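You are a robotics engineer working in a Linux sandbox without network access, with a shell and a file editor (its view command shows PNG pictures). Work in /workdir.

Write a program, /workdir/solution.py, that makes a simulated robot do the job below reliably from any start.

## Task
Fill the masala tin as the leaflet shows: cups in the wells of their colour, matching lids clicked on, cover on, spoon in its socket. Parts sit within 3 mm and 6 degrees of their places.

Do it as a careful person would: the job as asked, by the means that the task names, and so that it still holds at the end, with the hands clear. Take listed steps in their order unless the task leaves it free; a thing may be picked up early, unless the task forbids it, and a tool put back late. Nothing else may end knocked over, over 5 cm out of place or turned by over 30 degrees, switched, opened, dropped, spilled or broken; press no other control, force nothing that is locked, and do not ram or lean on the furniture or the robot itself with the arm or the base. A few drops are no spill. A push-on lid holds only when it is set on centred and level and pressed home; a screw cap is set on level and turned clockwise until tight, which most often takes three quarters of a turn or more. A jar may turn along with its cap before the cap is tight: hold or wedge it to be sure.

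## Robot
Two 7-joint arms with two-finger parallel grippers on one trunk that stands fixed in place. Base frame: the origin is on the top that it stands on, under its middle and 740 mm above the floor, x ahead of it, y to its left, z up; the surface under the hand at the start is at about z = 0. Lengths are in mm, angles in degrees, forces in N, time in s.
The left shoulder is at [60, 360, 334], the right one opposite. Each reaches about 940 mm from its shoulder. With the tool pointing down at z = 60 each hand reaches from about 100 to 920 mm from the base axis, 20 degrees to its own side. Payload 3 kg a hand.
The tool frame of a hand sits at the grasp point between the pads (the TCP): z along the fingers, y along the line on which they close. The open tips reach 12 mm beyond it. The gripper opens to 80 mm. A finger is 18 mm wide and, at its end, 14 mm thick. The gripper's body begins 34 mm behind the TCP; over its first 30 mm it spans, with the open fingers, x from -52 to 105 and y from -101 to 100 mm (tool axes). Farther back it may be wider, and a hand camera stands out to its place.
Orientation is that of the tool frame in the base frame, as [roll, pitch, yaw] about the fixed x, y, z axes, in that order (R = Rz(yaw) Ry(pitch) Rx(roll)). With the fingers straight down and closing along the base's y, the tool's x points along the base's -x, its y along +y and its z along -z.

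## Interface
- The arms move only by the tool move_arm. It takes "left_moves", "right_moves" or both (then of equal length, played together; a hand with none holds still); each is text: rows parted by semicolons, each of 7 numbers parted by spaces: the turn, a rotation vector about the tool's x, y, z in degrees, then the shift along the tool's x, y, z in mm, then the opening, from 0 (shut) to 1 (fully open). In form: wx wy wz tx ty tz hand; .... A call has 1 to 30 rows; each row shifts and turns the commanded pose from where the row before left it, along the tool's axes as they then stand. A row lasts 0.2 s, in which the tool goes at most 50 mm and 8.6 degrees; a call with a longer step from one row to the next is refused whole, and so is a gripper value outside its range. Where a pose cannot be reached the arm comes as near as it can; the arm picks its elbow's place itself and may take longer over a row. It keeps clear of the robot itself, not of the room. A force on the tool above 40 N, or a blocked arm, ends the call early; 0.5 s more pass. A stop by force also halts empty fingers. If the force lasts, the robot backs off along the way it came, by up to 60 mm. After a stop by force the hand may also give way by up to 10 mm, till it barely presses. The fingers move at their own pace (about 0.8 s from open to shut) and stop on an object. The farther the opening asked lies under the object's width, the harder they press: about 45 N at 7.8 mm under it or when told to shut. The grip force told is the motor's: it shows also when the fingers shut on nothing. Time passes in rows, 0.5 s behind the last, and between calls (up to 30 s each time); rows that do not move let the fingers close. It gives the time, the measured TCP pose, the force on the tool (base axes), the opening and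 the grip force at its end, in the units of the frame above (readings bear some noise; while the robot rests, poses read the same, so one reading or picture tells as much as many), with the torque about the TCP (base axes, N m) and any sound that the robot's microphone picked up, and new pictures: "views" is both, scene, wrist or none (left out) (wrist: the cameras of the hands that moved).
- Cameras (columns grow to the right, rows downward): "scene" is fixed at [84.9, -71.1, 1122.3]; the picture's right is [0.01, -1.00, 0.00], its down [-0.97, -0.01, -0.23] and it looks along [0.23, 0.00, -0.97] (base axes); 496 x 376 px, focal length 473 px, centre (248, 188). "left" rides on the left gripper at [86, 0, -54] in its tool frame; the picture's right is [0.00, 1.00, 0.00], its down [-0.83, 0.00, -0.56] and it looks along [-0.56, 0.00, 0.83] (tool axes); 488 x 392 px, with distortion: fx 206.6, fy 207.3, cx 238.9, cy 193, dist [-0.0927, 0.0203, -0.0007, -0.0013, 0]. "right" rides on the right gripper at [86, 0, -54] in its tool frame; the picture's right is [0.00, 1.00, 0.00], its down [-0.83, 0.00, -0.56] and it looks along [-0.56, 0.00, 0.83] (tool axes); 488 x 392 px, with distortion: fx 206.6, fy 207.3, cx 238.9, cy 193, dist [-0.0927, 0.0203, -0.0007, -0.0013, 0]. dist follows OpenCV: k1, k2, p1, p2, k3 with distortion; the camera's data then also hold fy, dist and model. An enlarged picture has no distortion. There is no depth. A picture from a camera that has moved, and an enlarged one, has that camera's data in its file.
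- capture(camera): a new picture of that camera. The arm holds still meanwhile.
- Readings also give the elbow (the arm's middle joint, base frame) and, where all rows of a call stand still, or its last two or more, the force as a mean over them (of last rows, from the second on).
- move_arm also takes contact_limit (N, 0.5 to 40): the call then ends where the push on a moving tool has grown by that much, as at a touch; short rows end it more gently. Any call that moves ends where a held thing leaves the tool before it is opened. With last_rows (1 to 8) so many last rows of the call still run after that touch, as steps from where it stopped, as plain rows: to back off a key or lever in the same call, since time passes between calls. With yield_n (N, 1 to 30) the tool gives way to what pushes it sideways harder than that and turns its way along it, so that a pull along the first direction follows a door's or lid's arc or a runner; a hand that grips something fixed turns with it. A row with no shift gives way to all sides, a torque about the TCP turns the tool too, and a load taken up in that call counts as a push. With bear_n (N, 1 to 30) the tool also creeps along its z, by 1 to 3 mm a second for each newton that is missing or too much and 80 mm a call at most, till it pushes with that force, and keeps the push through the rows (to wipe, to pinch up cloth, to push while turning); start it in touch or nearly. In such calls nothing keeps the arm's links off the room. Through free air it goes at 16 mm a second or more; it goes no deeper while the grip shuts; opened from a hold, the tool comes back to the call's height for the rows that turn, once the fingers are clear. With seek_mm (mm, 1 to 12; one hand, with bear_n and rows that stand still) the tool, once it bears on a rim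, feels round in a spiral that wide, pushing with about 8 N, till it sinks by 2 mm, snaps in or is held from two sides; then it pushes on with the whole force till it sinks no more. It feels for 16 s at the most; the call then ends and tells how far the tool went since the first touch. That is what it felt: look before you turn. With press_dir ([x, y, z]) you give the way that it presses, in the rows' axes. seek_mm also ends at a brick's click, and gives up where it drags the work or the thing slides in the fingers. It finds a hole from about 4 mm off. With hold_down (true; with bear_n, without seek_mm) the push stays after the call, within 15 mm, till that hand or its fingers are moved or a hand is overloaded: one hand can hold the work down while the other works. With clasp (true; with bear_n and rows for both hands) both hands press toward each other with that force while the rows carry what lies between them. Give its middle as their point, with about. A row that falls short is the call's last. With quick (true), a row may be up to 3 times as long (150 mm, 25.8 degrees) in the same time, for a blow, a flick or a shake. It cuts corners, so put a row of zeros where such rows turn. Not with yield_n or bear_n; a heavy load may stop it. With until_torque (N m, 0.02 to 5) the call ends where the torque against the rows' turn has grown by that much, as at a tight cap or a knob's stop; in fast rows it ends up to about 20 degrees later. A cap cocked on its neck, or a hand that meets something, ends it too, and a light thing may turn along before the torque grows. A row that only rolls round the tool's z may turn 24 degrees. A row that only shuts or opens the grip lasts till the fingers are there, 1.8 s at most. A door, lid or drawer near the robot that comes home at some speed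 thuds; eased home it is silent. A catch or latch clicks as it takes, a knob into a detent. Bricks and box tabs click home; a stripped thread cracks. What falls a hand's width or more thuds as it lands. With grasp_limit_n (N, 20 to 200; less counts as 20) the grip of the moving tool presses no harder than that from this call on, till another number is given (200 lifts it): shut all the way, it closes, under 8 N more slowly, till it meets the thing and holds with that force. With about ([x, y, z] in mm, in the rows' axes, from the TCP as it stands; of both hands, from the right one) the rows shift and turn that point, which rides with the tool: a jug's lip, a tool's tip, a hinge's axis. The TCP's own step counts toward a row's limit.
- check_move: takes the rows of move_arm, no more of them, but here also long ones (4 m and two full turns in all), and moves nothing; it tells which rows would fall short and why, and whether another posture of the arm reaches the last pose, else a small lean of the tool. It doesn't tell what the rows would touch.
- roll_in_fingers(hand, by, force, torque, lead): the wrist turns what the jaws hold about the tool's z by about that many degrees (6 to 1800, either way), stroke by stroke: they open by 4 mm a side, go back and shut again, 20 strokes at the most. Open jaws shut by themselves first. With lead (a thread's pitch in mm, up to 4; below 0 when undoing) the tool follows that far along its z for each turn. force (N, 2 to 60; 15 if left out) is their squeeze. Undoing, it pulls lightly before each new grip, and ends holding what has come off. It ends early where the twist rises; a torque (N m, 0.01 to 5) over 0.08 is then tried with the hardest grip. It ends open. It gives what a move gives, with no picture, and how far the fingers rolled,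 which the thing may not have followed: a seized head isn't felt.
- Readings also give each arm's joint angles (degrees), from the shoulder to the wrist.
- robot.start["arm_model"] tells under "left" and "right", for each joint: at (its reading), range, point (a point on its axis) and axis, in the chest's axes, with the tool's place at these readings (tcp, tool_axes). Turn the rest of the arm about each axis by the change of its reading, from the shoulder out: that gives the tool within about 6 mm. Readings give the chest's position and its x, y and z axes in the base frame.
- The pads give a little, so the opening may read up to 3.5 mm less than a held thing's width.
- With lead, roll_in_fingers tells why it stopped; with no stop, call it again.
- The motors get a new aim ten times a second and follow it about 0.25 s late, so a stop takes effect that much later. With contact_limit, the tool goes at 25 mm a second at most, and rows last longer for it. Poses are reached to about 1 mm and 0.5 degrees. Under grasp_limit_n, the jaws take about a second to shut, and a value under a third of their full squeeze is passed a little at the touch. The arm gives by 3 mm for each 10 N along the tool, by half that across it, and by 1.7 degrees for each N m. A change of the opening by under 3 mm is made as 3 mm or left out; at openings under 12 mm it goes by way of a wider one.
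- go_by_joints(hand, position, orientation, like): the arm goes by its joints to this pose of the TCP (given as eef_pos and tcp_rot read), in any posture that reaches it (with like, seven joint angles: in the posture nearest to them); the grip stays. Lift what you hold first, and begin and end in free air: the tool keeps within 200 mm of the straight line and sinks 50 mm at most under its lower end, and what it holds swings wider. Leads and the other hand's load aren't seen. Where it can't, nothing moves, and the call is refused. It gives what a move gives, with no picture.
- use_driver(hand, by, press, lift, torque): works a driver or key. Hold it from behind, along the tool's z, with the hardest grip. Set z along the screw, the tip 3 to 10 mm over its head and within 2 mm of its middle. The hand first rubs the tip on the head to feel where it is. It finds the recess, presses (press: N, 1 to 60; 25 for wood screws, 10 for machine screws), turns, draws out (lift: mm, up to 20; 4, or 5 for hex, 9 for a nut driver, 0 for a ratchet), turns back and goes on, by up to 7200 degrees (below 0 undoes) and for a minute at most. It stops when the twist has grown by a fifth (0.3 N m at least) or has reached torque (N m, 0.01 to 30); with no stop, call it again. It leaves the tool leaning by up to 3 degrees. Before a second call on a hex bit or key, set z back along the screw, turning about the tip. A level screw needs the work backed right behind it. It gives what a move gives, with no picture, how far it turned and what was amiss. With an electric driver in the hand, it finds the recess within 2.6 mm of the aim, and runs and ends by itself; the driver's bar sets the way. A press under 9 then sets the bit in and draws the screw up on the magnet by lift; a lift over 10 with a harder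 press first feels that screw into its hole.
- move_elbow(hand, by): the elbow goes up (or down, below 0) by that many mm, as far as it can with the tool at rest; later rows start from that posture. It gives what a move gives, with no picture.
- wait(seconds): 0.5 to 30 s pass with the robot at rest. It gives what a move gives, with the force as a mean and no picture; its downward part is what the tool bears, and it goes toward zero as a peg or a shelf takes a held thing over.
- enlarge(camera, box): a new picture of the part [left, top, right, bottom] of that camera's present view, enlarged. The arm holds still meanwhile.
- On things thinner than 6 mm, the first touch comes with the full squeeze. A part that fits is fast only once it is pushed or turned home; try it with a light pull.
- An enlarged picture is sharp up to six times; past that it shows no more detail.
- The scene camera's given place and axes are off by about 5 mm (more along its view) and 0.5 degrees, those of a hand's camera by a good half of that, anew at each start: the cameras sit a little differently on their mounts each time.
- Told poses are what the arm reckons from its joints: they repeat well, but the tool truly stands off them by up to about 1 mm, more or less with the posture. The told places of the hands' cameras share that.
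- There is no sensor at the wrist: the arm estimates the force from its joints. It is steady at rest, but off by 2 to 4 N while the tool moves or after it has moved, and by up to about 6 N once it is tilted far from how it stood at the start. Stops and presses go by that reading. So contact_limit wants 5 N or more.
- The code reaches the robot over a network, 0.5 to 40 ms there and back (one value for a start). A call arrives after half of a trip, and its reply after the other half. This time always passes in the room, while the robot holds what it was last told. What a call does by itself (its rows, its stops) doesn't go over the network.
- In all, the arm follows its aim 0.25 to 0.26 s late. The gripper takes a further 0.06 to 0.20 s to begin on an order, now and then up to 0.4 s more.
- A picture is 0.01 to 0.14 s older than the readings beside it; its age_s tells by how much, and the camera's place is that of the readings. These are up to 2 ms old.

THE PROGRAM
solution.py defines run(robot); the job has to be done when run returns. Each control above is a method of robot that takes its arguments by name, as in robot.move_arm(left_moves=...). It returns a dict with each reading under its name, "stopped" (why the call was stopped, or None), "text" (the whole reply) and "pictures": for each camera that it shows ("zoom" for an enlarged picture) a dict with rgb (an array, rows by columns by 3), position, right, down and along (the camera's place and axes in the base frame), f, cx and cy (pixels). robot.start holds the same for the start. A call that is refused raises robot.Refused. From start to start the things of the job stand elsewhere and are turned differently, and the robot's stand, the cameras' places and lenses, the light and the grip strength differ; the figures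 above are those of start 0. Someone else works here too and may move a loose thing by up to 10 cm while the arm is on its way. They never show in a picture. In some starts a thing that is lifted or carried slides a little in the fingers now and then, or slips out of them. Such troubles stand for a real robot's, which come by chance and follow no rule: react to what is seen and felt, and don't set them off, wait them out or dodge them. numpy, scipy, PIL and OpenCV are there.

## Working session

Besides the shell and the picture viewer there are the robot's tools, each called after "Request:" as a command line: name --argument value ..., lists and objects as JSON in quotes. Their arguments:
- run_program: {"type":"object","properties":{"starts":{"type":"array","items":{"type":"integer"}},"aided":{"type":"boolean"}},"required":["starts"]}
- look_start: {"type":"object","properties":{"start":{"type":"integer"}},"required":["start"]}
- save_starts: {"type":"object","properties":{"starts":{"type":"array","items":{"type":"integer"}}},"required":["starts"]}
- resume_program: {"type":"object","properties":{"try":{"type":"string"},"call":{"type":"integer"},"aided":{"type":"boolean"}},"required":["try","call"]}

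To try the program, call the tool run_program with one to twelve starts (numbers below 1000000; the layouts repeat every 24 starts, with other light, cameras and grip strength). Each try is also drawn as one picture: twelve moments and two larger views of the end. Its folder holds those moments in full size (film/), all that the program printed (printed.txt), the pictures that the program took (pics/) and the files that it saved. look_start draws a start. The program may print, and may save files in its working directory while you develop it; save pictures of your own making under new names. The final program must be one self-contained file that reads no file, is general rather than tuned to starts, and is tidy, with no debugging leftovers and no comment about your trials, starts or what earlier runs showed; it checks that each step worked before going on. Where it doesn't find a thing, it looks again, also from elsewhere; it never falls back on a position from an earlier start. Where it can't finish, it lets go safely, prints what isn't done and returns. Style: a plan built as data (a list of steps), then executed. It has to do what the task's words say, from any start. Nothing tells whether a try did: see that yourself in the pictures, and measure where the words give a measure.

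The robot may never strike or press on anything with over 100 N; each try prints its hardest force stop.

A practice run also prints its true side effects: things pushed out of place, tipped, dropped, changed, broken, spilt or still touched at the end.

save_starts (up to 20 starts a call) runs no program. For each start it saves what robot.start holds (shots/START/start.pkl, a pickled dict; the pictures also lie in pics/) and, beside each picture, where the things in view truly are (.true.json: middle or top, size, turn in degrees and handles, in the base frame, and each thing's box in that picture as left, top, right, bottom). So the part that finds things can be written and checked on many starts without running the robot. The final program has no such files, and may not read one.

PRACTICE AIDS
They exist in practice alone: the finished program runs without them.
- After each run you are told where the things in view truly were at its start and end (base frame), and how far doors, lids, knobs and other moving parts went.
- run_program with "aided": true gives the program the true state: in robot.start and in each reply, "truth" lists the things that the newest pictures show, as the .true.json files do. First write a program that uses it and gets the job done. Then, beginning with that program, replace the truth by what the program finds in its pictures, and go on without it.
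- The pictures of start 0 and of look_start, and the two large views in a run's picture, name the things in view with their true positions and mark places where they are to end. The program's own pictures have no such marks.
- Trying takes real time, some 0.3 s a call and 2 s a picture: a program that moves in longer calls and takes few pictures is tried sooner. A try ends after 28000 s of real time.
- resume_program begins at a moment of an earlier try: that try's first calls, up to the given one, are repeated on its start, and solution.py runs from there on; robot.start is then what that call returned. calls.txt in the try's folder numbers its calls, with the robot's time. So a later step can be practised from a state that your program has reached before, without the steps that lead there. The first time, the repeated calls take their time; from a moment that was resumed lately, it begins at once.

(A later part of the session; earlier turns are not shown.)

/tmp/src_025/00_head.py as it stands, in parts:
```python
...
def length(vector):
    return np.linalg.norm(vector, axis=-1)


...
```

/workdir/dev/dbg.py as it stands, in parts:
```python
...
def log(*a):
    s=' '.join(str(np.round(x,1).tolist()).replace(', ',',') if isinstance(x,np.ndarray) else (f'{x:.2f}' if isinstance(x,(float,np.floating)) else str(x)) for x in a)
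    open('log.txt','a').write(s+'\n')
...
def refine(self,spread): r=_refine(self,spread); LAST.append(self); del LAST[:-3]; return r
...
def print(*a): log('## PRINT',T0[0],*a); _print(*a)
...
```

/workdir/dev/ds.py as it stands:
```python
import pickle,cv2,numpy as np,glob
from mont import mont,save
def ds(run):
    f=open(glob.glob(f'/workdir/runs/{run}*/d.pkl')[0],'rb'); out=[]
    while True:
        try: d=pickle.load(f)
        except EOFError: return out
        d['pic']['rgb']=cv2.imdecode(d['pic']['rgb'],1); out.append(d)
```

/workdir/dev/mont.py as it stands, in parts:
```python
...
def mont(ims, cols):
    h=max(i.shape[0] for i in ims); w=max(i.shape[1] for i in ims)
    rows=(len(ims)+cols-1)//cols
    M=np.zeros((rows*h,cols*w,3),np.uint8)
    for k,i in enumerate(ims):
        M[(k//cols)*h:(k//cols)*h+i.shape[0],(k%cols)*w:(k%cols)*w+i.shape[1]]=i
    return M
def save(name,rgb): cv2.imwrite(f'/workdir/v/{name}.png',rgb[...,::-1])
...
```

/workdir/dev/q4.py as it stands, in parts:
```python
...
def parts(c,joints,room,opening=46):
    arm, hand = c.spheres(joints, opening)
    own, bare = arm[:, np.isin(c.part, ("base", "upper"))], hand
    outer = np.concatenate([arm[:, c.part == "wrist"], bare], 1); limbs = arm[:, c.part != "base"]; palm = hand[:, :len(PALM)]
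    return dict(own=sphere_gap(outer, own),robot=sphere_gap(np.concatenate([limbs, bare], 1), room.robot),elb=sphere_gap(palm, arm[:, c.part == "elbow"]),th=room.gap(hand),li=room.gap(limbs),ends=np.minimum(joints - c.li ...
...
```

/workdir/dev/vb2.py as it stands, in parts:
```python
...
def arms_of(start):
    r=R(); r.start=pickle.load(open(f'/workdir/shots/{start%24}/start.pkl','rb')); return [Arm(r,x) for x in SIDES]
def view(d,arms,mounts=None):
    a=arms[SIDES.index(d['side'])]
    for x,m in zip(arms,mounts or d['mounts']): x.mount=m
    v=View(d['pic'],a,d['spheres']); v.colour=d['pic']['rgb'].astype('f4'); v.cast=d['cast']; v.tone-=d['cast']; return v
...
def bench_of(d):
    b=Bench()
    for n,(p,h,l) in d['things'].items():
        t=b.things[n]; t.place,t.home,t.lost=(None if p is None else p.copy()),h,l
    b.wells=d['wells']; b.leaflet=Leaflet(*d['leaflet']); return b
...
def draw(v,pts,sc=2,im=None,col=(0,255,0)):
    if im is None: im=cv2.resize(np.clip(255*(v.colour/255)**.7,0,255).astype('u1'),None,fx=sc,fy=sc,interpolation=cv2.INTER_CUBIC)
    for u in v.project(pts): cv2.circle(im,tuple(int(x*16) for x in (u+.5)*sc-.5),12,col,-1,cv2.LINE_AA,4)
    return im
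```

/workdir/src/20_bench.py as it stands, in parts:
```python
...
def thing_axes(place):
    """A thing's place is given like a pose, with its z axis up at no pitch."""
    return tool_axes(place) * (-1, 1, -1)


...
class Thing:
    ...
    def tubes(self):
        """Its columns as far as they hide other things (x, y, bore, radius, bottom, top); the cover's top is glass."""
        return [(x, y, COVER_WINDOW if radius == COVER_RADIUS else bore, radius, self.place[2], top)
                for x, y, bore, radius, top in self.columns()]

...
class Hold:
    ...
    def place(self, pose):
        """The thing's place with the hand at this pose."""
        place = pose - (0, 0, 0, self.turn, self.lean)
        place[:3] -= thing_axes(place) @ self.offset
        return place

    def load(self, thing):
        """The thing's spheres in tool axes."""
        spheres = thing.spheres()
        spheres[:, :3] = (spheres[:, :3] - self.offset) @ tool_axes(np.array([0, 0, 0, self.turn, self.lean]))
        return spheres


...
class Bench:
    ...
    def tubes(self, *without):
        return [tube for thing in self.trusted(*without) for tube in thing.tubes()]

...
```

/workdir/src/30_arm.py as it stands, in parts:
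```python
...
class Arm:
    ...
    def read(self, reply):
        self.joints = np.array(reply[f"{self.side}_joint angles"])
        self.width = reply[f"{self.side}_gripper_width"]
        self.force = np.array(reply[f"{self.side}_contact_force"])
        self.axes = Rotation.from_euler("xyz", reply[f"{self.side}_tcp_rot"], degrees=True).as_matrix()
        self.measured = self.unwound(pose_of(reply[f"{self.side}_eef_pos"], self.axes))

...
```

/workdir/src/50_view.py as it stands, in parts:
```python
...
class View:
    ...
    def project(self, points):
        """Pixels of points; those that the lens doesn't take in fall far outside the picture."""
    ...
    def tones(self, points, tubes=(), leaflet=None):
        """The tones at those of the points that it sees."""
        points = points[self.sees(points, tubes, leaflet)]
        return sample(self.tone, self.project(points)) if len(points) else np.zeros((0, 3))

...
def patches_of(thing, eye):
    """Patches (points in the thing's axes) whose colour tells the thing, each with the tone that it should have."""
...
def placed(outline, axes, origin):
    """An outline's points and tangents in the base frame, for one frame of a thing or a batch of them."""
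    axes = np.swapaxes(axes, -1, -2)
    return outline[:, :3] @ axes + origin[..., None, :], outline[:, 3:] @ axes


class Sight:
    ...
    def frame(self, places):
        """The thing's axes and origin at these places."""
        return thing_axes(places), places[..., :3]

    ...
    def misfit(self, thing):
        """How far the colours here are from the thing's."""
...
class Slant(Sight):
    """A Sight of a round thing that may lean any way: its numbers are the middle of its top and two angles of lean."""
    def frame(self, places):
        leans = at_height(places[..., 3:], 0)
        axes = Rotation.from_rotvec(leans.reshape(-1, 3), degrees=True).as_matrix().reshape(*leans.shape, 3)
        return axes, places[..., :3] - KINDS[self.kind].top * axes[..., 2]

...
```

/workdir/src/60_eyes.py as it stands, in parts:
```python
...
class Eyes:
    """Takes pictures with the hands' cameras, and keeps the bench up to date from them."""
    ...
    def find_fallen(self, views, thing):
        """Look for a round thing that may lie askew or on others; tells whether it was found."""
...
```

Request:
run_program --starts '[27,28,31,32,34,36,37,38]' --aided true

```text
start 27: the program ran to its end; ended at 1042 s after 568 calls; force stops 0; side effects: none; picture: runs/026_start27/film.png
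truly, at the start (base frame, mm): masala tin base middle [350.0, 95.0, 18.0], turned -90.0 degrees; masala cup middle [623.0, 402.0, 21.0], turned -160.0 degrees; turmeric cup middle [436.0, 506.0, 21.0], turned -39.0 degrees; chilli cup middle [293.0, 424.0, 21.0], turned -97.0 degrees; fennel cup middle [298.0, 350.0, 21.0], turned -95.0 degrees; mustard cup middle [198.0, 453.0, 21.0], turned 89.0 degrees; cumin cup middle [509.0, 301.0, 21.0], turned 45.0 degrees; coriander cup middle [539.0, 406.0, 21.0], turned -65.0 degrees; masala tin cover middle [475.0, -179.0, 43.0], turned 5.0 degrees; spice spoon middle [510.0, 118.0, 6.0], turned -156.0 degrees; masala lid middle [119.0, 106.0, 12.0], turned 167.0 degrees; turmeric lid middle [398.0, 334.0, 12.0], turned -29.0 degrees; chilli lid middle [169.0, 255.0, 12.0], turned -132.0 degrees; fennel lid middle [197.0, -236.0, 12.0], turned 151.0 degrees; mustard lid middle [351.0, 496.0, 12.0], turned 83.0 degrees; cumin lid middle [221.0, -134.0, 12.0], turned 65.0 degrees
truly, at the end (base frame, mm): masala tin base middle [350.0, 95.0, 18.0], turned -90.0 degrees; masala cup middle [350.0, 109.0, 25.0], turned -165.0 degrees; turmeric cup middle [419.0, 109.0, 25.0], turned 30.0 degrees; chilli cup middle [385.0, 50.0, 25.0], turned -140.0 degrees; fennel cup middle [315.0, 50.0, 25.0], turned -91.0 degrees; mustard cup middle [198.0, 453.0, 21.0], turned 89.0 degrees; cumin cup middle [412.0, 261.0, 25.0], turned -26.0 degrees; coriander cup middle [384.0, 169.0, 25.0], turned -116.0 degrees; masala tin cover middle [509.0, -245.0, 43.0], turned 5.0 degrees; spice spoon middle [530.0, 26.0, 6.0], turned -162.0 degrees; masala lid middle [119.0, 106.0, 12.0], turned 167.0 degrees; turmeric lid middle [398.0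, 334.0, 12.0], turned -29.0 degrees; chilli lid middle [169.0, 255.0, 12.0], turned -132.0 degrees; fennel lid middle [197.0, -236.0, 12.0], turned 151.0 degrees; mustard lid middle [351.0, 496.0, 12.0], turned 83.0 degrees; cumin lid middle [221.0, -134.0, 12.0], turned 65.0 degrees
masala cup into its well: the masala cup slipped
fennel cup into its well: the fennel cup slipped
chilli cup into its well: the chilli cup slipped
chilli cup into its well: the chilli cup slipped
turmeric cup into its well: the turmeric cup slipped
coriander cup into its well: the coriander cup slipped
cumin cup into its well: the cumin cup slipped
cumin cup into its well: not found: cumin cup
cumin cup into its well: not found: cumin cup
cumin cup into its well: not found: cumin cup
Not done: cumin cup into its well; mustard cup into its well; fennel lid onto its cup; chilli lid onto its cup; turmeric lid onto its cup; masala lid onto its cup; coriander lid onto its cup; cumin lid onto its cup; mustard lid onto its cup; cover onto the tin; spoon into its socket; hands clear

start 28: the program ran to its end; ended at 549 s after 280 calls; force stops 0; side effects: none; picture: runs/026_start28/film.png
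truly, at the start (base frame, mm): masala tin base middle [350.0, -204.0, 18.0], turned -90.0 degrees; masala cup middle [437.0, 122.0, 21.0], turned 1.0 degrees; turmeric cup middle [498.0, 42.0, 21.0], turned 102.0 degrees; chilli cup middle [605.0, 217.0, 21.0], turned -16.0 degrees; fennel cup middle [127.0, -2.0, 21.0], turned 116.0 degrees; mustard cup middle [259.0, 7.0, 21.0], turned -3.0 degrees; cumin cup middle [400.0, 25.0, 21.0], turned 146.0 degrees; coriander cup middle [225.0, 149.0, 21.0], turned 11.0 degrees; masala tin cover middle [443.0, -527.0, 43.0], turned 89.0 degrees; spice spoon middle [517.0, -196.0, 6.0], turned -166.0 degrees; masala lid middle [202.0, -443.0, 12.0], turned -77.0 degrees; turmeric lid middle [485.0, 227.0, 12.0], turned 40.0 degrees; chilli lid middle [328.0, 263.0, 12.0], turned 86.0 degrees; fennel lid middle [202.0, -595.0, 12.0], turned -35.0 degrees; mustard lid middle [525.0, -63.0, 12.0], turned -160.0 degrees; cumin lid middle [127.0, -228.0, 12.0], turned -38.0 degrees
truly, at the end (base frame, mm): masala tin base middle [350.0, -205.0, 18.0], turned -90.0 degrees; masala cup middle [351.0, -189.0, 25.0], turned 1.0 degrees; turmeric cup middle [498.0, 42.0, 21.0], turned 102.0 degrees; chilli cup middle [605.0, 217.0, 21.0], turned -16.0 degrees; fennel cup middle [196.0, -166.0, 25.0], turned 72.0 degrees; mustard cup middle [259.0, 7.0, 21.0], turned -3.0 degrees; cumin cup middle [400.0, 25.0, 21.0], turned 146.0 degrees; coriander cup middle [225.0, 149.0, 21.0], turned 11.0 degrees; masala tin cover middle [443.0, -527.0, 43.0], turned 89.0 degrees; spice spoon middle [333.0, 114.0, 6.0], turned -72.0 degrees; masala lid middle [202.0, -443.0, 12.0], turned -77.0 degrees; turmeric lid middle [485.0, 227.0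, 12.0], turned 40.0 degrees; chilli lid middle [328.0, 263.0, 12.0], turned 86.0 degrees; fennel lid middle [202.0, -595.0, 12.0], turned -35.0 degrees; mustard lid middle [525.0, -63.0, 12.0], turned -160.0 degrees; cumin lid middle [127.0, -228.0, 12.0], turned -38.0 degrees
fennel cup into its well: the fennel cup slipped
fennel cup into its well: not found: fennel cup
fennel cup into its well: not found: fennel cup
fennel cup into its well: not found: fennel cup
Not done: fennel cup into its well; chilli cup into its well; turmeric cup into its well; coriander cup into its well; cumin cup into its well; mustard cup into its well; fennel lid onto its cup; chilli lid onto its cup; turmeric lid onto its cup; masala lid onto its cup; coriander lid onto its cup; cumin lid onto its cup; mustard lid onto its cup; cover onto the tin; spoon into its socket; hands clear

start 31: the program ran to its end; ended at 882 s after 446 calls; force stops 0; side effects: none; picture: runs/026_start31/film.png
truly, at the start (base frame, mm): masala tin base middle [250.0, -93.0, 18.0], turned -176.0 degrees; masala cup middle [377.0, 81.0, 21.0], turned -110.0 degrees; turmeric cup middle [516.0, 133.0, 21.0], turned -78.0 degrees; chilli cup middle [123.0, 210.0, 21.0], turned 134.0 degrees; fennel cup middle [228.0, 314.0, 21.0], turned -160.0 degrees; mustard cup middle [455.0, 271.0, 21.0], turned -145.0 degrees; cumin cup middle [547.0, 32.0, 21.0], turned -18.0 degrees; coriander cup middle [363.0, 360.0, 21.0], turned -97.0 degrees; masala tin cover middle [442.0, -370.0, 43.0], turned -167.0 degrees; spice spoon middle [530.0, -85.0, 6.0], turned -159.0 degrees; masala lid middle [257.0, -289.0, 12.0], turned -106.0 degrees; turmeric lid middle [420.0, 172.0, 12.0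], turned 46.0 degrees; chilli lid middle [189.0, 116.0, 12.0], turned -60.0 degrees; mustard lid middle [436.0, -44.0, 12.0], turned -112.0 degrees; cumin lid middle [450.0, -166.0, 12.0], turned 30.0 degrees; coriander lid middle [282.0, 127.0, 12.0], turned 4.0 degrees
truly, at the end (base frame, mm): masala tin base middle [249.0, -93.0, 18.0], turned -176.0 degrees; masala cup middle [264.0, -91.0, 25.0], turned -113.0 degrees; turmeric cup middle [285.0, -150.0, 35.0], turned -65.0 degrees; chilli cup middle [207.0, -130.0, 25.0], turned 108.0 degrees; fennel cup middle [201.0, -60.0, 25.0], turned -101.0 degrees; mustard cup middle [455.0, 271.0, 21.0], turned -145.0 degrees; cumin cup middle [547.0, 32.0, 21.0], turned -18.0 degrees; coriander cup middle [363.0, 360.0, 21.0], turned -97.0 degrees; masala tin cover middle [442.0, -370.0, 43.0], turned -167.0 degrees; spice spoon middle [530.0, -85.0, 6.0], turned -159.0 degrees; masala lid middle [257.0, -289.0, 12.0], turned -106.0 degrees; turmeric lid middle [420.0, 172.0, 12.0], turned 46.0 degrees; chilli lid middle [189.0, 116.0, 12.0], turned -60.0 degrees; fennel lid middle [205.0, -501.0, 12.0], turned 61.0 degrees; mustard lid middle [436.0, -44.0, 12.0], turned -112.0 degrees; cumin lid middle [450.0, -166.0, 12.0], turned 30.0 degrees
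masala cup into its well: the masala cup isn't where it was
masala cup into its well: the masala cup slipped
fennel cup into its well: the fennel cup slipped
chilli cup into its well: the chilli cup slipped
turmeric cup into its well: the turmeric cup slipped
turmeric cup into its well: not found: turmeric cup
turmeric cup into its well: not found: turmeric cup
turmeric cup into its well: not found: turmeric cup
Not done: turmeric cup into its well; coriander cup into its well; cumin cup into its well; mustard cup into its well; fennel lid onto its cup; chilli lid onto its cup; turmeric lid onto its cup; masala lid onto its cup; coriander lid onto its cup; cumin lid onto its cup; mustard lid onto its cup; cover onto the tin; spoon into its socket; hands clear

start 32: the program ran to its end; ended at 1650 s after 932 calls; force stops 0; side effects: none; picture: runs/026_start32/film.png
truly, at the start (base frame, mm): masala tin base middle [350.0, -204.0, 18.0], turned -90.0 degrees; masala cup middle [364.0, 117.0, 21.0], turned 0.0 degrees; turmeric cup middle [105.0, 115.0, 21.0], turned -7.0 degrees; chilli cup middle [542.0, 140.0, 21.0], turned 61.0 degrees; fennel cup middle [565.0, -74.0, 21.0], turned 135.0 degrees; mustard cup middle [403.0, 285.0, 21.0], turned 32.0 degrees; cumin cup middle [267.0, -5.0, 21.0], turned 130.0 degrees; coriander cup middle [445.0, 162.0, 21.0], turned -176.0 degrees; masala tin cover middle [462.0, -564.0, 43.0], turned 69.0 degrees; spice spoon middle [549.0, -248.0, 6.0], turned 175.0 degrees; masala lid middle [123.0, -187.0, 12.0], turned -120.0 degrees; turmeric lid middle [198.0, 197.0, 12.0], turned 106.0 degrees; chilli lid middle [117.0, -89.0, 12.0], turned 19.0 degrees; fennel lid middle [257.0, -410.0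, 12.0], turned 9.0 degrees; mustard lid middle [409.0, -9.0, 12.0], turned -157.0 degrees; cumin lid middle [235.0, -552.0, 12.0], turned 104.0 degrees
truly, at the end (base frame, mm): masala tin base middle [350.0, -204.0, 18.0], turned -90.0 degrees; masala cup middle [351.0, -189.0, 25.0], turned -3.0 degrees; turmeric cup middle [420.0, -189.0, 25.0], turned -36.0 degrees; chilli cup middle [385.0, -249.0, 25.0], turned 86.0 degrees; fennel cup middle [316.0, -249.0, 25.0], turned 6.0 degrees; mustard cup middle [282.0, -190.0, 25.0], turned 93.0 degrees; cumin cup middle [315.0, -130.0, 25.0], turned 100.0 degrees; coriander cup middle [385.0, -129.0, 25.0], turned -171.0 degrees; masala tin cover middle [352.0, -189.0, 59.0], turned 69.0 degrees; spice spoon middle [351.0, -322.0, 57.0], turned -90.0 degrees; masala lid middle [351.0, -189.0, 52.0], turned -102.0 degrees; turmeric lid middle [420.0, -189.0, 52.0], turned 114.0 degrees; chilli lid middle [385.0, -249.0, 52.0], turned -33.0 degrees; fennel lid middle [316.0, -249.0, 52.0], turned 19.0 degrees; mustard lid middle [282.0, -190.0, 52.0], turned -166.0 degrees; cumin lid middle [315.0, -130.0, 52.0], turned -167.0 degrees
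masala cup into its well: the masala cup slipped
fennel cup into its well: the fennel cup slipped
chilli cup into its well: the chilli cup slipped
chilli cup into its well: not found: chilli cup
chilli cup into its well: not found: chilli cup
turmeric cup into its well: the turmeric cup slipped
turmeric cup into its well: not found: turmeric cup
coriander cup into its well: the coriander cup slipped
cumin cup into its well: not where it was: mustard lid
fennel lid onto its cup: the fennel lid slipped
chilli lid onto its cup: the chilli lid slipped
turmeric lid onto its cup: the turmeric lid slipped
masala lid onto its cup: the masala lid slipped
coriander lid onto its cup: the coriander lid slipped
The masala tin is filled and closed.

start 34: the program ran to its end; ended at 859 s after 447 calls; force stops 0; side effects: none; picture: runs/026_start34/film.png
truly, at the start (base frame, mm): masala tin base middle [367.0, -202.0, 18.0], turned -91.0 degrees; masala cup middle [459.0, 0.0, 21.0], turned 149.0 degrees; turmeric cup middle [174.0, -149.0, 21.0], turned -90.0 degrees; chilli cup middle [301.0, -12.0, 21.0], turned 154.0 degrees; fennel cup middle [135.0, 81.0, 21.0], turned 10.0 degrees; mustard cup middle [450.0, 109.0, 21.0], turned -158.0 degrees; cumin cup middle [338.0, 78.0, 21.0], turned -62.0 degrees; coriander cup middle [249.0, 130.0, 21.0], turned 19.0 degrees; masala tin cover middle [465.0, -556.0, 43.0], turned -94.0 degrees; spice spoon middle [526.0, -131.0, 6.0], turned -145.0 degrees; masala lid middle [152.0, -534.0, 12.0], turned 94.0 degrees; turmeric lid middle [437.0, 230.0, 12.0], turned -114.0 degrees; chilli lid middle [122.0, -248.0, 12.0], turned 173.0 degrees; fennel lid middle [219.0, -637.0, 12.0], turned -51.0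 degrees; mustard lid middle [225.0, 218.0, 12.0], turned 159.0 degrees; cumin lid middle [417.0, -387.0, 12.0], turned 4.0 degrees
truly, at the end (base frame, mm): masala tin base middle [367.0, -202.0, 18.0], turned -91.0 degrees; masala cup middle [368.0, -187.0, 25.0], turned 148.0 degrees; turmeric cup middle [313.0, -163.0, 39.0], turned -117.0 degrees; chilli cup middle [401.0, -247.0, 25.0], turned -177.0 degrees; fennel cup middle [331.0, -247.0, 25.0], turned 161.0 degrees; mustard cup middle [450.0, 109.0, 21.0], turned -158.0 degrees; cumin cup middle [338.0, 78.0, 21.0], turned -62.0 degrees; coriander cup middle [249.0, 130.0, 21.0], turned 19.0 degrees; masala tin cover middle [465.0, -556.0, 43.0], turned -94.0 degrees; spice spoon middle [559.0, 202.0, 6.0], turned -162.0 degrees; masala lid middle [152.0, -534.0, 12.0], turned 94.0 degrees; turmeric lid middle [437.0, 230.0, 12.0], turned -114.0 degrees; chilli lid middle [122.0, -248.0, 12.0], turned 173.0 degrees; fennel lid middle [219.0, -637.0, 12.0], turned -51.0 degrees; mustard lid middle [225.0, 218.0, 12.0], turned 159.0 degrees; cumin lid middle [417.0, -387.0, 12.0], turned 4.0 degrees
lay the spoon ready: the hand met something over the spoon
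masala cup into its well: the masala cup slipped
fennel cup into its well: the fennel cup slipped
turmeric cup into its well: the turmeric cup slipped
turmeric cup into its well: not found: turmeric cup
turmeric cup into its well: not found: turmeric cup
turmeric cup into its well: not found: turmeric cup
Not done: turmeric cup into its well; coriander cup into its well; cumin cup into its well; mustard cup into its well; fennel lid onto its cup; chilli lid onto its cup; turmeric lid onto its cup; masala lid onto its cup; coriander lid onto its cup; cumin lid onto its cup; mustard lid onto its cup; cover onto the tin; spoon into its socket; hands clear

start 36: the program ran to its end; ended at 678 s after 345 calls; force stops 0; side effects: none; picture: runs/026_start36/film.png
truly, at the start (base frame, mm): masala tin base middle [352.0, 41.0, 18.0], turned -90.0 degrees; masala cup middle [242.0, 456.0, 21.0], turned -26.0 degrees; turmeric cup middle [489.0, 250.0, 21.0], turned -69.0 degrees; chilli cup middle [390.0, 512.0, 21.0], turned -123.0 degrees; fennel cup middle [522.0, 165.0, 21.0], turned -159.0 degrees; mustard cup middle [524.0, 454.0, 21.0], turned -17.0 degrees; cumin cup middle [242.0, 336.0, 21.0], turned -134.0 degrees; coriander cup middle [490.0, 357.0, 21.0], turned 69.0 degrees; masala tin cover middle [496.0, -304.0, 43.0], turned 15.0 degrees; spice spoon middle [535.0, 40.0, 6.0], turned 177.0 degrees; masala lid middle [247.0, -198.0, 12.0], turned 57.0 degrees; turmeric lid middle [251.0, 220.0, 12.0], turned 24.0 degrees; chilli lid middle [148.0, -67.0, 12.0], turned -33.0 degrees; fennel lid middle [142.0, -251.0, 12.0], turned -84.0 degrees; mustard lid middle [356.0, 313.0, 12.0], turned -121.0 degrees; cumin lid middle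 [163.0, -164.0, 12.0], turned 113.0 degrees
truly, at the end (base frame, mm): masala tin base middle [352.0, 41.0, 18.0], turned -90.0 degrees; masala cup middle [351.0, 55.0, 25.0], turned -24.0 degrees; turmeric cup middle [489.0, 250.0, 21.0], turned -69.0 degrees; chilli cup middle [422.0, 57.0, 33.0], turned -100.0 degrees; fennel cup middle [317.0, -5.0, 25.0], turned -108.0 degrees; mustard cup middle [524.0, 454.0, 21.0], turned -17.0 degrees; cumin cup middle [242.0, 336.0, 21.0], turned -134.0 degrees; coriander cup middle [490.0, 357.0, 21.0], turned 69.0 degrees; masala tin cover middle [496.0, -304.0, 43.0], turned 15.0 degrees; spice spoon middle [523.0, 22.0, 6.0], turned 153.0 degrees; masala lid middle [247.0, -198.0, 12.0], turned 57.0 degrees; turmeric lid middle [251.0, 220.0, 12.0], turned 24.0 degrees; chilli lid middle [148.0, -67.0, 12.0], turned -33.0 degrees; fennel lid middle [142.0, -251.0, 12.0], turned -84.0 degrees; mustard lid middle [356.0, 313.0, 12.0], turned -121.0 degrees; cumin lid middle [163.0, -164.0, 12.0], turned 113.0 degrees
fennel cup into its well: the fennel cup slipped
chilli cup into its well: the chilli cup slipped
chilli cup into its well: not found: chilli cup
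chilli cup into its well: not found: chilli cup
chilli cup into its well: not found: chilli cup
Not done: chilli cup into its well; turmeric cup into its well; coriander cup into its well; cumin cup into its well; mustard cup into its well; fennel lid onto its cup; chilli lid onto its cup; turmeric lid onto its cup; masala lid onto its cup; coriander lid onto its cup; cumin lid onto its cup; mustard lid onto its cup; cover onto the tin; spoon into its socket; hands clear

start 37: the program ran to its end; ended at 711 s after 357 calls; force stops 0; side effects: none; picture: runs/026_start37/film.png
truly, at the start (base frame, mm): masala tin base middle [339.0, -109.0, 18.0], turned -90.0 degrees; masala cup middle [274.0, 203.0, 21.0], turned -110.0 degrees; turmeric cup middle [167.0, 177.0, 21.0], turned -65.0 degrees; chilli cup middle [555.0, 274.0, 21.0], turned -143.0 degrees; fennel cup middle [427.0, 68.0, 21.0], turned -117.0 degrees; mustard cup middle [522.0, 68.0, 21.0], turned -144.0 degrees; cumin cup middle [558.0, 189.0, 21.0], turned 137.0 degrees; coriander cup middle [343.0, 98.0, 21.0], turned -12.0 degrees; masala tin cover middle [330.0, -436.0, 43.0], turned -93.0 degrees; spice spoon middle [494.0, -60.0, 6.0], turned -174.0 degrees; masala lid middle [125.0, -30.0, 12.0], turned -1.0 degrees; turmeric lid middle [417.0, 206.0, 12.0], turned 131.0 degrees; chilli lid middle [96.0, 70.0, 12.0], turned -24.0 degrees; fennel lid middle [157.0, -500.0, 12.0], turned 40.0 degrees; mustard lid middle [270.0, 374.0, 12.0], turned 99.0 degrees; cumin lid middle [120.0, -159.0, 12.0], turned -83.0 degrees
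truly, at the end (base frame, mm): masala tin base middle [339.0, -109.0, 18.0], turned -90.0 degrees; masala cup middle [339.0, -95.0, 25.0], turned -117.0 degrees; turmeric cup middle [167.0, 177.0, 21.0], turned -65.0 degrees; chilli cup middle [394.0, -107.0, 35.0], turned -131.0 degrees; fennel cup middle [305.0, -156.0, 25.0], turned -126.0 degrees; mustard cup middle [522.0, 68.0, 21.0], turned -144.0 degrees; cumin cup middle [558.0, 189.0, 21.0], turned 137.0 degrees; coriander cup middle [343.0, 98.0, 21.0], turned -12.0 degrees; masala tin cover middle [330.0, -436.0, 43.0], turned -93.0 degrees; spice spoon middle [402.0, 301.0, 6.0], turned 153.0 degrees; masala lid middle [125.0, -30.0, 12.0], turned -1.0 degrees; turmeric lid middle [417.0, 206.0, 12.0], turned 131.0 degrees; chilli lid middle [96.0, 70.0, 12.0], turned -24.0 degrees; fennel lid middle [157.0, -500.0, 12.0], turned 40.0 degrees; mustard lid middle [270.0, 374.0, 12.0], turned 99.0 degrees; cumin lid middle [120.0, -159.0, 12.0], turned -83.0 degrees
masala cup into its well: the masala cup slipped
fennel cup into its well: the fennel cup slipped
chilli cup into its well: the chilli cup slipped
chilli cup into its well: not found: chilli cup
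chilli cup into its well: not found: chilli cup
chilli cup into its well: not found: chilli cup
Not done: chilli cup into its well; turmeric cup into its well; coriander cup into its well; cumin cup into its well; mustard cup into its well; fennel lid onto its cup; chilli lid onto its cup; turmeric lid onto its cup; masala lid onto its cup; coriander lid onto its cup; cumin lid onto its cup; mustard lid onto its cup; cover onto the tin; spoon into its socket; hands clear

start 38: the program ran to its end; ended at 247 s after 138 calls; force stops 0; side effects: none; picture: runs/026_start38/film.png
truly, at the start (base frame, mm): masala tin base middle [350.0, 195.0, 18.0], turned -90.0 degrees; masala cup middle [358.0, 402.0, 21.0], turned 70.0 degrees; turmeric cup middle [575.0, 435.0, 21.0], turned -106.0 degrees; chilli cup middle [494.0, 451.0, 21.0], turned 54.0 degrees; fennel cup middle [260.0, 407.0, 21.0], turned 66.0 degrees; mustard cup middle [414.0, 474.0, 21.0], turned 178.0 degrees; cumin cup middle [171.0, 162.0, 21.0], turned 44.0 degrees; coriander cup middle [521.0, 342.0, 21.0], turned -117.0 degrees; masala tin cover middle [416.0, -112.0, 43.0], turned 117.0 degrees; spice spoon middle [521.0, 176.0, 6.0], turned -162.0 degrees; masala lid middle [176.0, 74.0, 12.0], turned 160.0 degrees; turmeric lid middle [177.0, 277.0, 12.0], turned -145.0 degrees; chilli lid middle [243.0, 651.0, 12.0], turned -138.0 degrees; fennel lid middle [120.0, -200.0, 12.0], turned 134.0 degrees; mustard lid middle [380.0, 581.0, 12.0], turned 86.0 degrees; cumin lid middle [151.0, -90.0, 12.0], turned -100.0 degrees
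truly, at the end (base frame, mm): masala tin base middle [354.0, 129.0, 18.0], turned -90.0 degrees; masala cup middle [312.0, 200.0, 33.0], turned 157.0 degrees; turmeric cup middle [575.0, 435.0, 21.0], turned -106.0 degrees; chilli cup middle [494.0, 451.0, 21.0], turned 54.0 degrees; fennel cup middle [260.0, 407.0, 21.0], turned 66.0 degrees; mustard cup middle [414.0, 474.0, 21.0], turned 178.0 degrees; cumin cup middle [171.0, 162.0, 21.0], turned 44.0 degrees; coriander cup middle [521.0, 342.0, 21.0], turned -117.0 degrees; masala tin cover middle [416.0, -112.0, 43.0], turned 117.0 degrees; spice spoon middle [493.0, 94.0, 6.0], turned 153.0 degrees; masala lid middle [176.0, 74.0, 12.0], turned 160.0 degrees; turmeric lid middle [177.0, 277.0, 12.0], turned -145.0 degrees; chilli lid middle [243.0, 651.0, 12.0], turned -138.0 degrees; fennel lid middle [120.0, -200.0, 12.0], turned 134.0 degrees; mustard lid middle [380.0, 581.0, 12.0], turned 86.0 degrees; cumin lid middle [151.0, -90.0, 12.0], turned -100.0 degrees
masala cup into its well: the masala cup slipped
masala cup into its well: the masala cup slipped
masala cup into its well: the left arm was held up: out of reach
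masala cup into its well: no way to take the masala cup
Not done: masala cup into its well; fennel cup into its well; chilli cup into its well; turmeric cup into its well; coriander cup into its well; cumin cup into its well; mustard cup into its well; fennel lid onto its cup; chilli lid onto its cup; turmeric lid onto its cup; masala lid onto its cup; coriander lid onto its cup; cumin lid onto its cup; mustard lid onto its cup; cover onto the tin; spoon into its socket; hands clear
```

```bash
cd /workdir; for s in 27 28 31 32 34 36 37 38; do echo "== $s"; grep -h '^## fallen' runs/026_start$s/log.txt | sed 's/## fallen //; s/\.0\b//g' | uniq | awk '{k=$1$2$3; if (k!=p || $3=="True") print; p=k}' | cut -c1-140; done
```

```text
== 27
masala cup True 4 11s [360.9,120,12.6,80.3,1.8] true ([361, 120, 35], [14, 56], 0, True)
fennel cup True 4 13s [278,-57.5,-4.5,-70.7,6.9] true ([279, -59, 21], [0, 42], 0, True)
fennel cup True 4 14s [279.8,-59.7,0,0,0] true ([279, -59, 21], [0, 42], 0, True)
chilli cup True 4 13s [401.4,100.1,9.8,-2.7,5.3] true ([404, 99, 35], [14, 56], 0, True)
chilli cup True 4 17s [402.2,100.5,10.8,-50.1,4.4] true ([404, 99, 35], [14, 56], 0, True)
chilli cup True 4 13s [401.7,94.8,13.1,-57,3.6] true ([403, 94, 35], [14, 56], 0, True)
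turmeric cup True 4 20s [421.1,119.1,12.2,-105.9,23.3] true ([420, 112, 33], [1, 64], 24, True)
coriander cup True 4 17s [422.8,233.7,0,0,0] true ([422, 234, 21], [0, 42], 0, True)
cumin cup False 4 12s [346.8,191.9,0,0,0] true ([412, 261, 25], [-7, 56], 90, True)
== 28
fennel cup False 4 13s [269.3,-186.8,0,0,0] true ([196, -166, 25], [-8, 57], 90, True)
== 31
masala cup True 4 14s [431.1,41.2,0,0,0] true ([431, 42, 21], [0, 42], 0, True)
masala cup True 4 12s [287.8,-74.6,12.9,-38.5,3.5] true ([288, -75, 35], [14, 56], 0, True)
fennel cup True 4 16s [246.4,32,8.8,91,26.6] true ([245, 44, 28], [-4, 61], 23, True)
fennel cup True 4 13s [247.1,36.1,7,105.6,24.8] true ([245, 44, 28], [-4, 61], 23, True)
chilli cup True 4 15s [283.5,-44.3,10.2,48.2,7.4] true ([285, -42, 35], [14, 56], 0, True)
turmeric cup False 4 18s [268.6,-160.9,0,0,0] true ([285, -150, 35], [14, 56], 0, True)
== 32
masala cup True 4 11s [349.9,-190.9,4.8,-27.5,0.4] true ([350, -191, 25], [4, 46], 0, True)
fennel cup True 4 12s [314.9,-230.9,16.7,-86.3,40.8] true ([315, -244, 35], [-4, 74], 43, True)
chilli cup False 4 15s [400.2,-211.3,0,0,0] true ([403, -202, 35], [14, 56], 0, True)
chilli cup True 4 17s [402.9,-200.9,12.2,-44.3,4.5] true ([403, -202, 35], [14, 56], 0, True)
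turmeric cup False 4 20s [387.4,-159.6,0,0,0] true ([347, -117, 35], [14, 56], 0, True)
turmeric cup True 4 19s [345.3,-116.8,16.1,-3.6,2.6] true ([347, -117, 35], [14, 56], 0, True)
turmeric cup True 4 17s [346.8,-116.2,11.4,-57.6,3.2] true ([347, -117, 35], [14, 56], 0, True)
coriander cup True 4 12s [418.5,38.3,0,0,0] true ([416, 37, 21], [0, 42], 0, True)
mustard lid True 4 14s [406.1,-29.3,0,0,0] true ([405, -29, 12], [0, 24], 0, True)
fennel lid True 4 11s [263.7,-132,29.6,159.8,2.4] true ([264, -132, 42], [30, 54], 0, True)
fennel lid True 4 13s [263.8,-132.3,29.9,154.2,1.8] true ([264, -132, 42], [30, 54], 0, True)
chilli lid True 4 12s [127.8,-101.5,-5.6,-17.5,13.3] true ([131, -103, 12], [0, 24], 0, True)
chilli lid True 4 10s [131.2,-102.4,0,0,0] true ([131, -103, 12], [0, 24], 0, True)
turmeric lid True 4 10s [419.7,-190.5,41.8,4.6,1.3] true ([419, -190, 54], [42, 66], 0, True)
masala lid True 4 10s [332.7,-173.5,45.2,128.4,12.7] true ([331, -172, 58], [38, 78], 14, True)
coriander lid True 4 12s [486,-9.5,0,0,0] true ([484, -10, 12], [0, 24], 0, True)
== 34
masala cup True 4 12s [384.1,-152.2,13.3,6.7,2.1] true ([384, -153, 35], [14, 56], 0, True)
masala cup True 4 14s [384.3,-152.2,14.3,-30,0.2] true ([384, -153, 35], [14, 56], 0, True)
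fennel cup True 4 13s [294.7,-171,11.5,-71.3,28.4] true ([297, -181, 34], [-2, 70], 32, True)
fennel cup True 4 13s [292.8,-170.7,14.5,-71.1,33.3] true ([297, -181, 34], [-2, 70], 32, True)
turmeric cup False 4 14s [372.5,-178.8,0,0,0] true ([313, -163, 39], [9, 69], 90, True)
== 36
fennel cup True 4 13s [410.6,64.1,13.1,-35.2,28.3] true ([419, 57, 33], [-1, 67], 26, True)
fennel cup True 4 15s [410,64.7,12.9,-34.4,29.4] true ([419, 57, 33], [-1, 67], 26, True)
chilli cup False 4 15s [387.4,-3.5,0,0,0] true ([422, 57, 33], [-6, 71], 75, True)
== 37
masala cup True 4 11s [335,-76.4,11.4,127,4.2] true ([334, -76, 35], [14, 56], 0, True)
fennel cup True 4 16s [372,-37.8,-0,62.6,6.9] true ([373, -36, 25], [4, 46], 0, True)
fennel cup True 4 13s [369.4,-33.2,2.6,-43.2,6.8] true ([373, -36, 25], [4, 46], 0, True)
chilli cup False 4 13s [373.2,-153.9,0,0,0] true ([394, -107, 35], [14, 56], 0, True)
== 38
masala cup True 4 14s [419.3,373.6,0,0,0] true ([420, 374, 21], [0, 42], 0, True)
masala cup True 4 10s [-0.9,-64.1,38.7,40.8,37.3] true ([312, 200, 33], [1, 65], 71, True)
```

```bash
cd /workdir/dev; cat > f0.py <<'E'
# collect the cases of fallen things
from vb2 import *
import os
cases=pickle.load(open('fall.pkl','rb')) if os.path.exists('fall.pkl') else {}
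for r in sorted(glob.glob(f'/workdir/runs/{sys.argv[1]}*')):
    run=r.split('/')[-1]; L=open(r+'/log.txt').read().split('\n'); D=None; pics=[]; rep={}
    for l in L:
        if l.startswith('      pic'): pics.append(int(l.split()[1]))
        if l.startswith('## fallen'):
            w=l.split(); k=w.index('True' if 'True' in w[2:5] else 'False'); name=' '.join(w[2:k]); n=int(w[k+1])
            D=D or ds(run); ds_=[dict(D[i]) for i in pics[-n:]]; t=ds_[-1]['truth'].get(name)
            key=(name,tuple(t['centre'])); rep[key]=rep.get(key,0)+1
            if rep[key]>2: continue
            for d in ds_: d['pic']=dict(d['pic'],rgb=cv2.imencode('.png',d['pic']['rgb'])[1])
            cases[f'{run[:3]}_{run[9:]}_{pics[-1]}']=(name,ds_,t)
pickle.dump(cases,open('fall.pkl','wb')); print(len(cases))
E
cat > f1.py <<'E'
from vb2 import *
CASES=pickle.load(open('/workdir/dev/fall.pkl','rb'))
def case(k):
    name,D,t=CASES[k]; arms=arms_of(0); D=[dict(d,pic=dict(d['pic'],rgb=cv2.imdecode(d['pic']['rgb'],1))) for d in D]
    V=[view(d,arms) for d in D]; b=bench_of(D[-1]); return Eyes(arms,b),V,b.things[name],t
if __name__=='__main__':
  for k in [k for k in CASES if any(a in k for a in sys.argv[1:])] if sys.argv[1][0]!='%' else list(CASES)[int(sys.argv[1][1:])::2]:
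    E,V,th,t=case(k); t0=time.time(); r=E.find_fallen(V,th)
    c=th.place[:3]+thing_axes(th.place)[:,2]*{'cup':21,'lid':12,'cover':43}[th.kind]; e=c-t['centre']; bad=not r or length(e)>4.5 or abs(th.place[4]-t['tilt'])>6
    print('BAD' if bad else 'ok ',k,th.name,r,f'{time.time()-t0:.0f}s',e,round(th.place[4]),'true',t['centre'],t['tilt'],flush=True)
E
./py f0.py 026; cat > /tmp/t.py <<'E'
from f1 import *
ims=[]
for k in CASES:
    name,D,t=CASES[k]
    if name+k[4:6] in('turmeric cup31','chilli cup37','chilli cup32','turmeric cup32') or t['tilt']>60: print(k,name,t['centre'],t['tilt'])
E
./py /tmp/t.py
```

```text
51
026_27_112 cumin cup [412.0, 261.0, 25.0] 90
026_27_140 cumin cup [412.0, 261.0, 25.0] 90
026_28_29 fennel cup [196.0, -166.0, 25.0] 90
026_28_57 fennel cup [196.0, -166.0, 25.0] 90
026_31_76 turmeric cup [285.0, -150.0, 35.0] 0
026_31_104 turmeric cup [285.0, -150.0, 35.0] 0
026_32_49 chilli cup [403.0, -202.0, 35.0] 0
026_32_77 chilli cup [403.0, -202.0, 35.0] 0
026_32_118 turmeric cup [347.0, -117.0, 35.0] 0
026_32_146 turmeric cup [347.0, -117.0, 35.0] 0
026_34_78 turmeric cup [313.0, -163.0, 39.0] 90
026_34_105 turmeric cup [313.0, -163.0, 39.0] 90
026_36_49 chilli cup [422.0, 57.0, 33.0] 75
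026_36_77 chilli cup [422.0, 57.0, 33.0] 75
026_37_53 chilli cup [394.0, -107.0, 35.0] 0
026_37_81 chilli cup [394.0, -107.0, 35.0] 0
026_38_39 masala cup [312.0, 200.0, 33.0] 71
```

```bash
cd /workdir/dev; cat > /tmp/t.py <<'E'
from f1 import *
ims=[]
for k in ['026_31_76','026_37_53','026_32_118']:
    E,V,th,t=case(k); p=np.r_[t['centre'][:2],56,0,0]; hid=(E.bench.tubes(th),E.bench.leaflet)
    s=Slant(V,'cup',p,*hid); s0=s.score; s.refine((4,4,4,10,10)); print(k,round(s0,2),round(s.score,2),round(s.misfit(th),2),s.share,s.place)
    for v in V:
        s1=Slant([v],'cup',s.place,*hid); ax,o=s1.frame(s.place)
        print('   ',round(s1.score,2),[ (np.median(v.tones(o+pts@ax.T,*hid),0)-tone).round(2).tolist() for pts,tone in patches_of(th,(v.eye-o)@ax) if len(v.tones(o+pts@ax.T,*hid))],v.cast.round(2).tolist())
        im=draw(v,placed(s1.parts[0][1],ax,o)[0][::3],2) if s1.parts else draw(v,o[None],2); u=(v.project(o+(0,0,20))*2).astype(int).clip(130,(976-130,784-130)); ims.append(im[u[1]-130:u[1]+130,u[0]-130:u[0]+130])
save('a',mont(ims,4))
E
./py /tmp/t.py
```

```text
026_31_76 0.73 0.72 0.43 1.0 [ 284.7 -149.8   55.8   -2.1   -0.1]
    0.71 [[-0.21, -0.12, 0.23], [-0.36, -0.36, -0.19]] [4.71999979019165, 4.420000076293945, 4.130000114440918]
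    0.76 [[-0.15, -0.11, 0.23], [-0.45, -0.49, -0.31]] [4.71999979019165, 4.440000057220459, 4.179999828338623]
    0.78 [[-0.12, -0.05, 0.47], [-0.44, -0.45, -0.29]] [4.710000038146973, 4.420000076293945, 4.139999866485596]
    0.68 [[-0.27, -0.18, 0.38], [-0.35, -0.35, -0.22]] [4.769999980926514, 4.46999979019165, 4.179999828338623]
026_37_53 0.62 0.62 0.38 1.0 [ 394.6 -107.5   56.5    3.6    0.4]
    0.59 [[-0.04, 0.09, 0.3], [-0.21, -0.19, -0.18]] [4.809999942779541, 4.460000038146973, 4.119999885559082]
    0.56 [[-0.11, 0.16, 0.37], [-0.01, -0.04, -0.1]] [4.78000020980835, 4.449999809265137, 4.139999866485596]
    0.61 [[0.02, 0.42, 0.49], [-0.05, -0.05, -0.1]] [4.739999771118164, 4.409999847412109, 4.099999904632568]
    0.74 [[0.39, 0.77, 0.95], [-0.08, -0.06, -0.06]] [4.78000020980835, 4.440000057220459, 4.099999904632568]
026_32_118 0.74 0.75 0.34 1.0 [ 346.8 -117.    56.8    1.     0.2]
    0.79 [[-0.01, 0.09, 0.59], [-0.12, -0.12, -0.09]] [4.949999809265137, 4.619999885559082, 4.309999942779541]
    0.7 [[-0.25, -0.19, 0.19], [-0.18, -0.2, -0.18]] [4.909999847412109, 4.610000133514404, 4.320000171661377]
    0.68 [[-0.13, -0.06, 0.26], [-0.32, -0.34, -0.26]] [4.900000095367432, 4.599999904632568, 4.309999942779541]
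    0.83 [[0.41, 0.51, 1.18], [-0.2, -0.22, -0.22]] [4.78000020980835, 4.46999979019165, 4.159999847412109]
```

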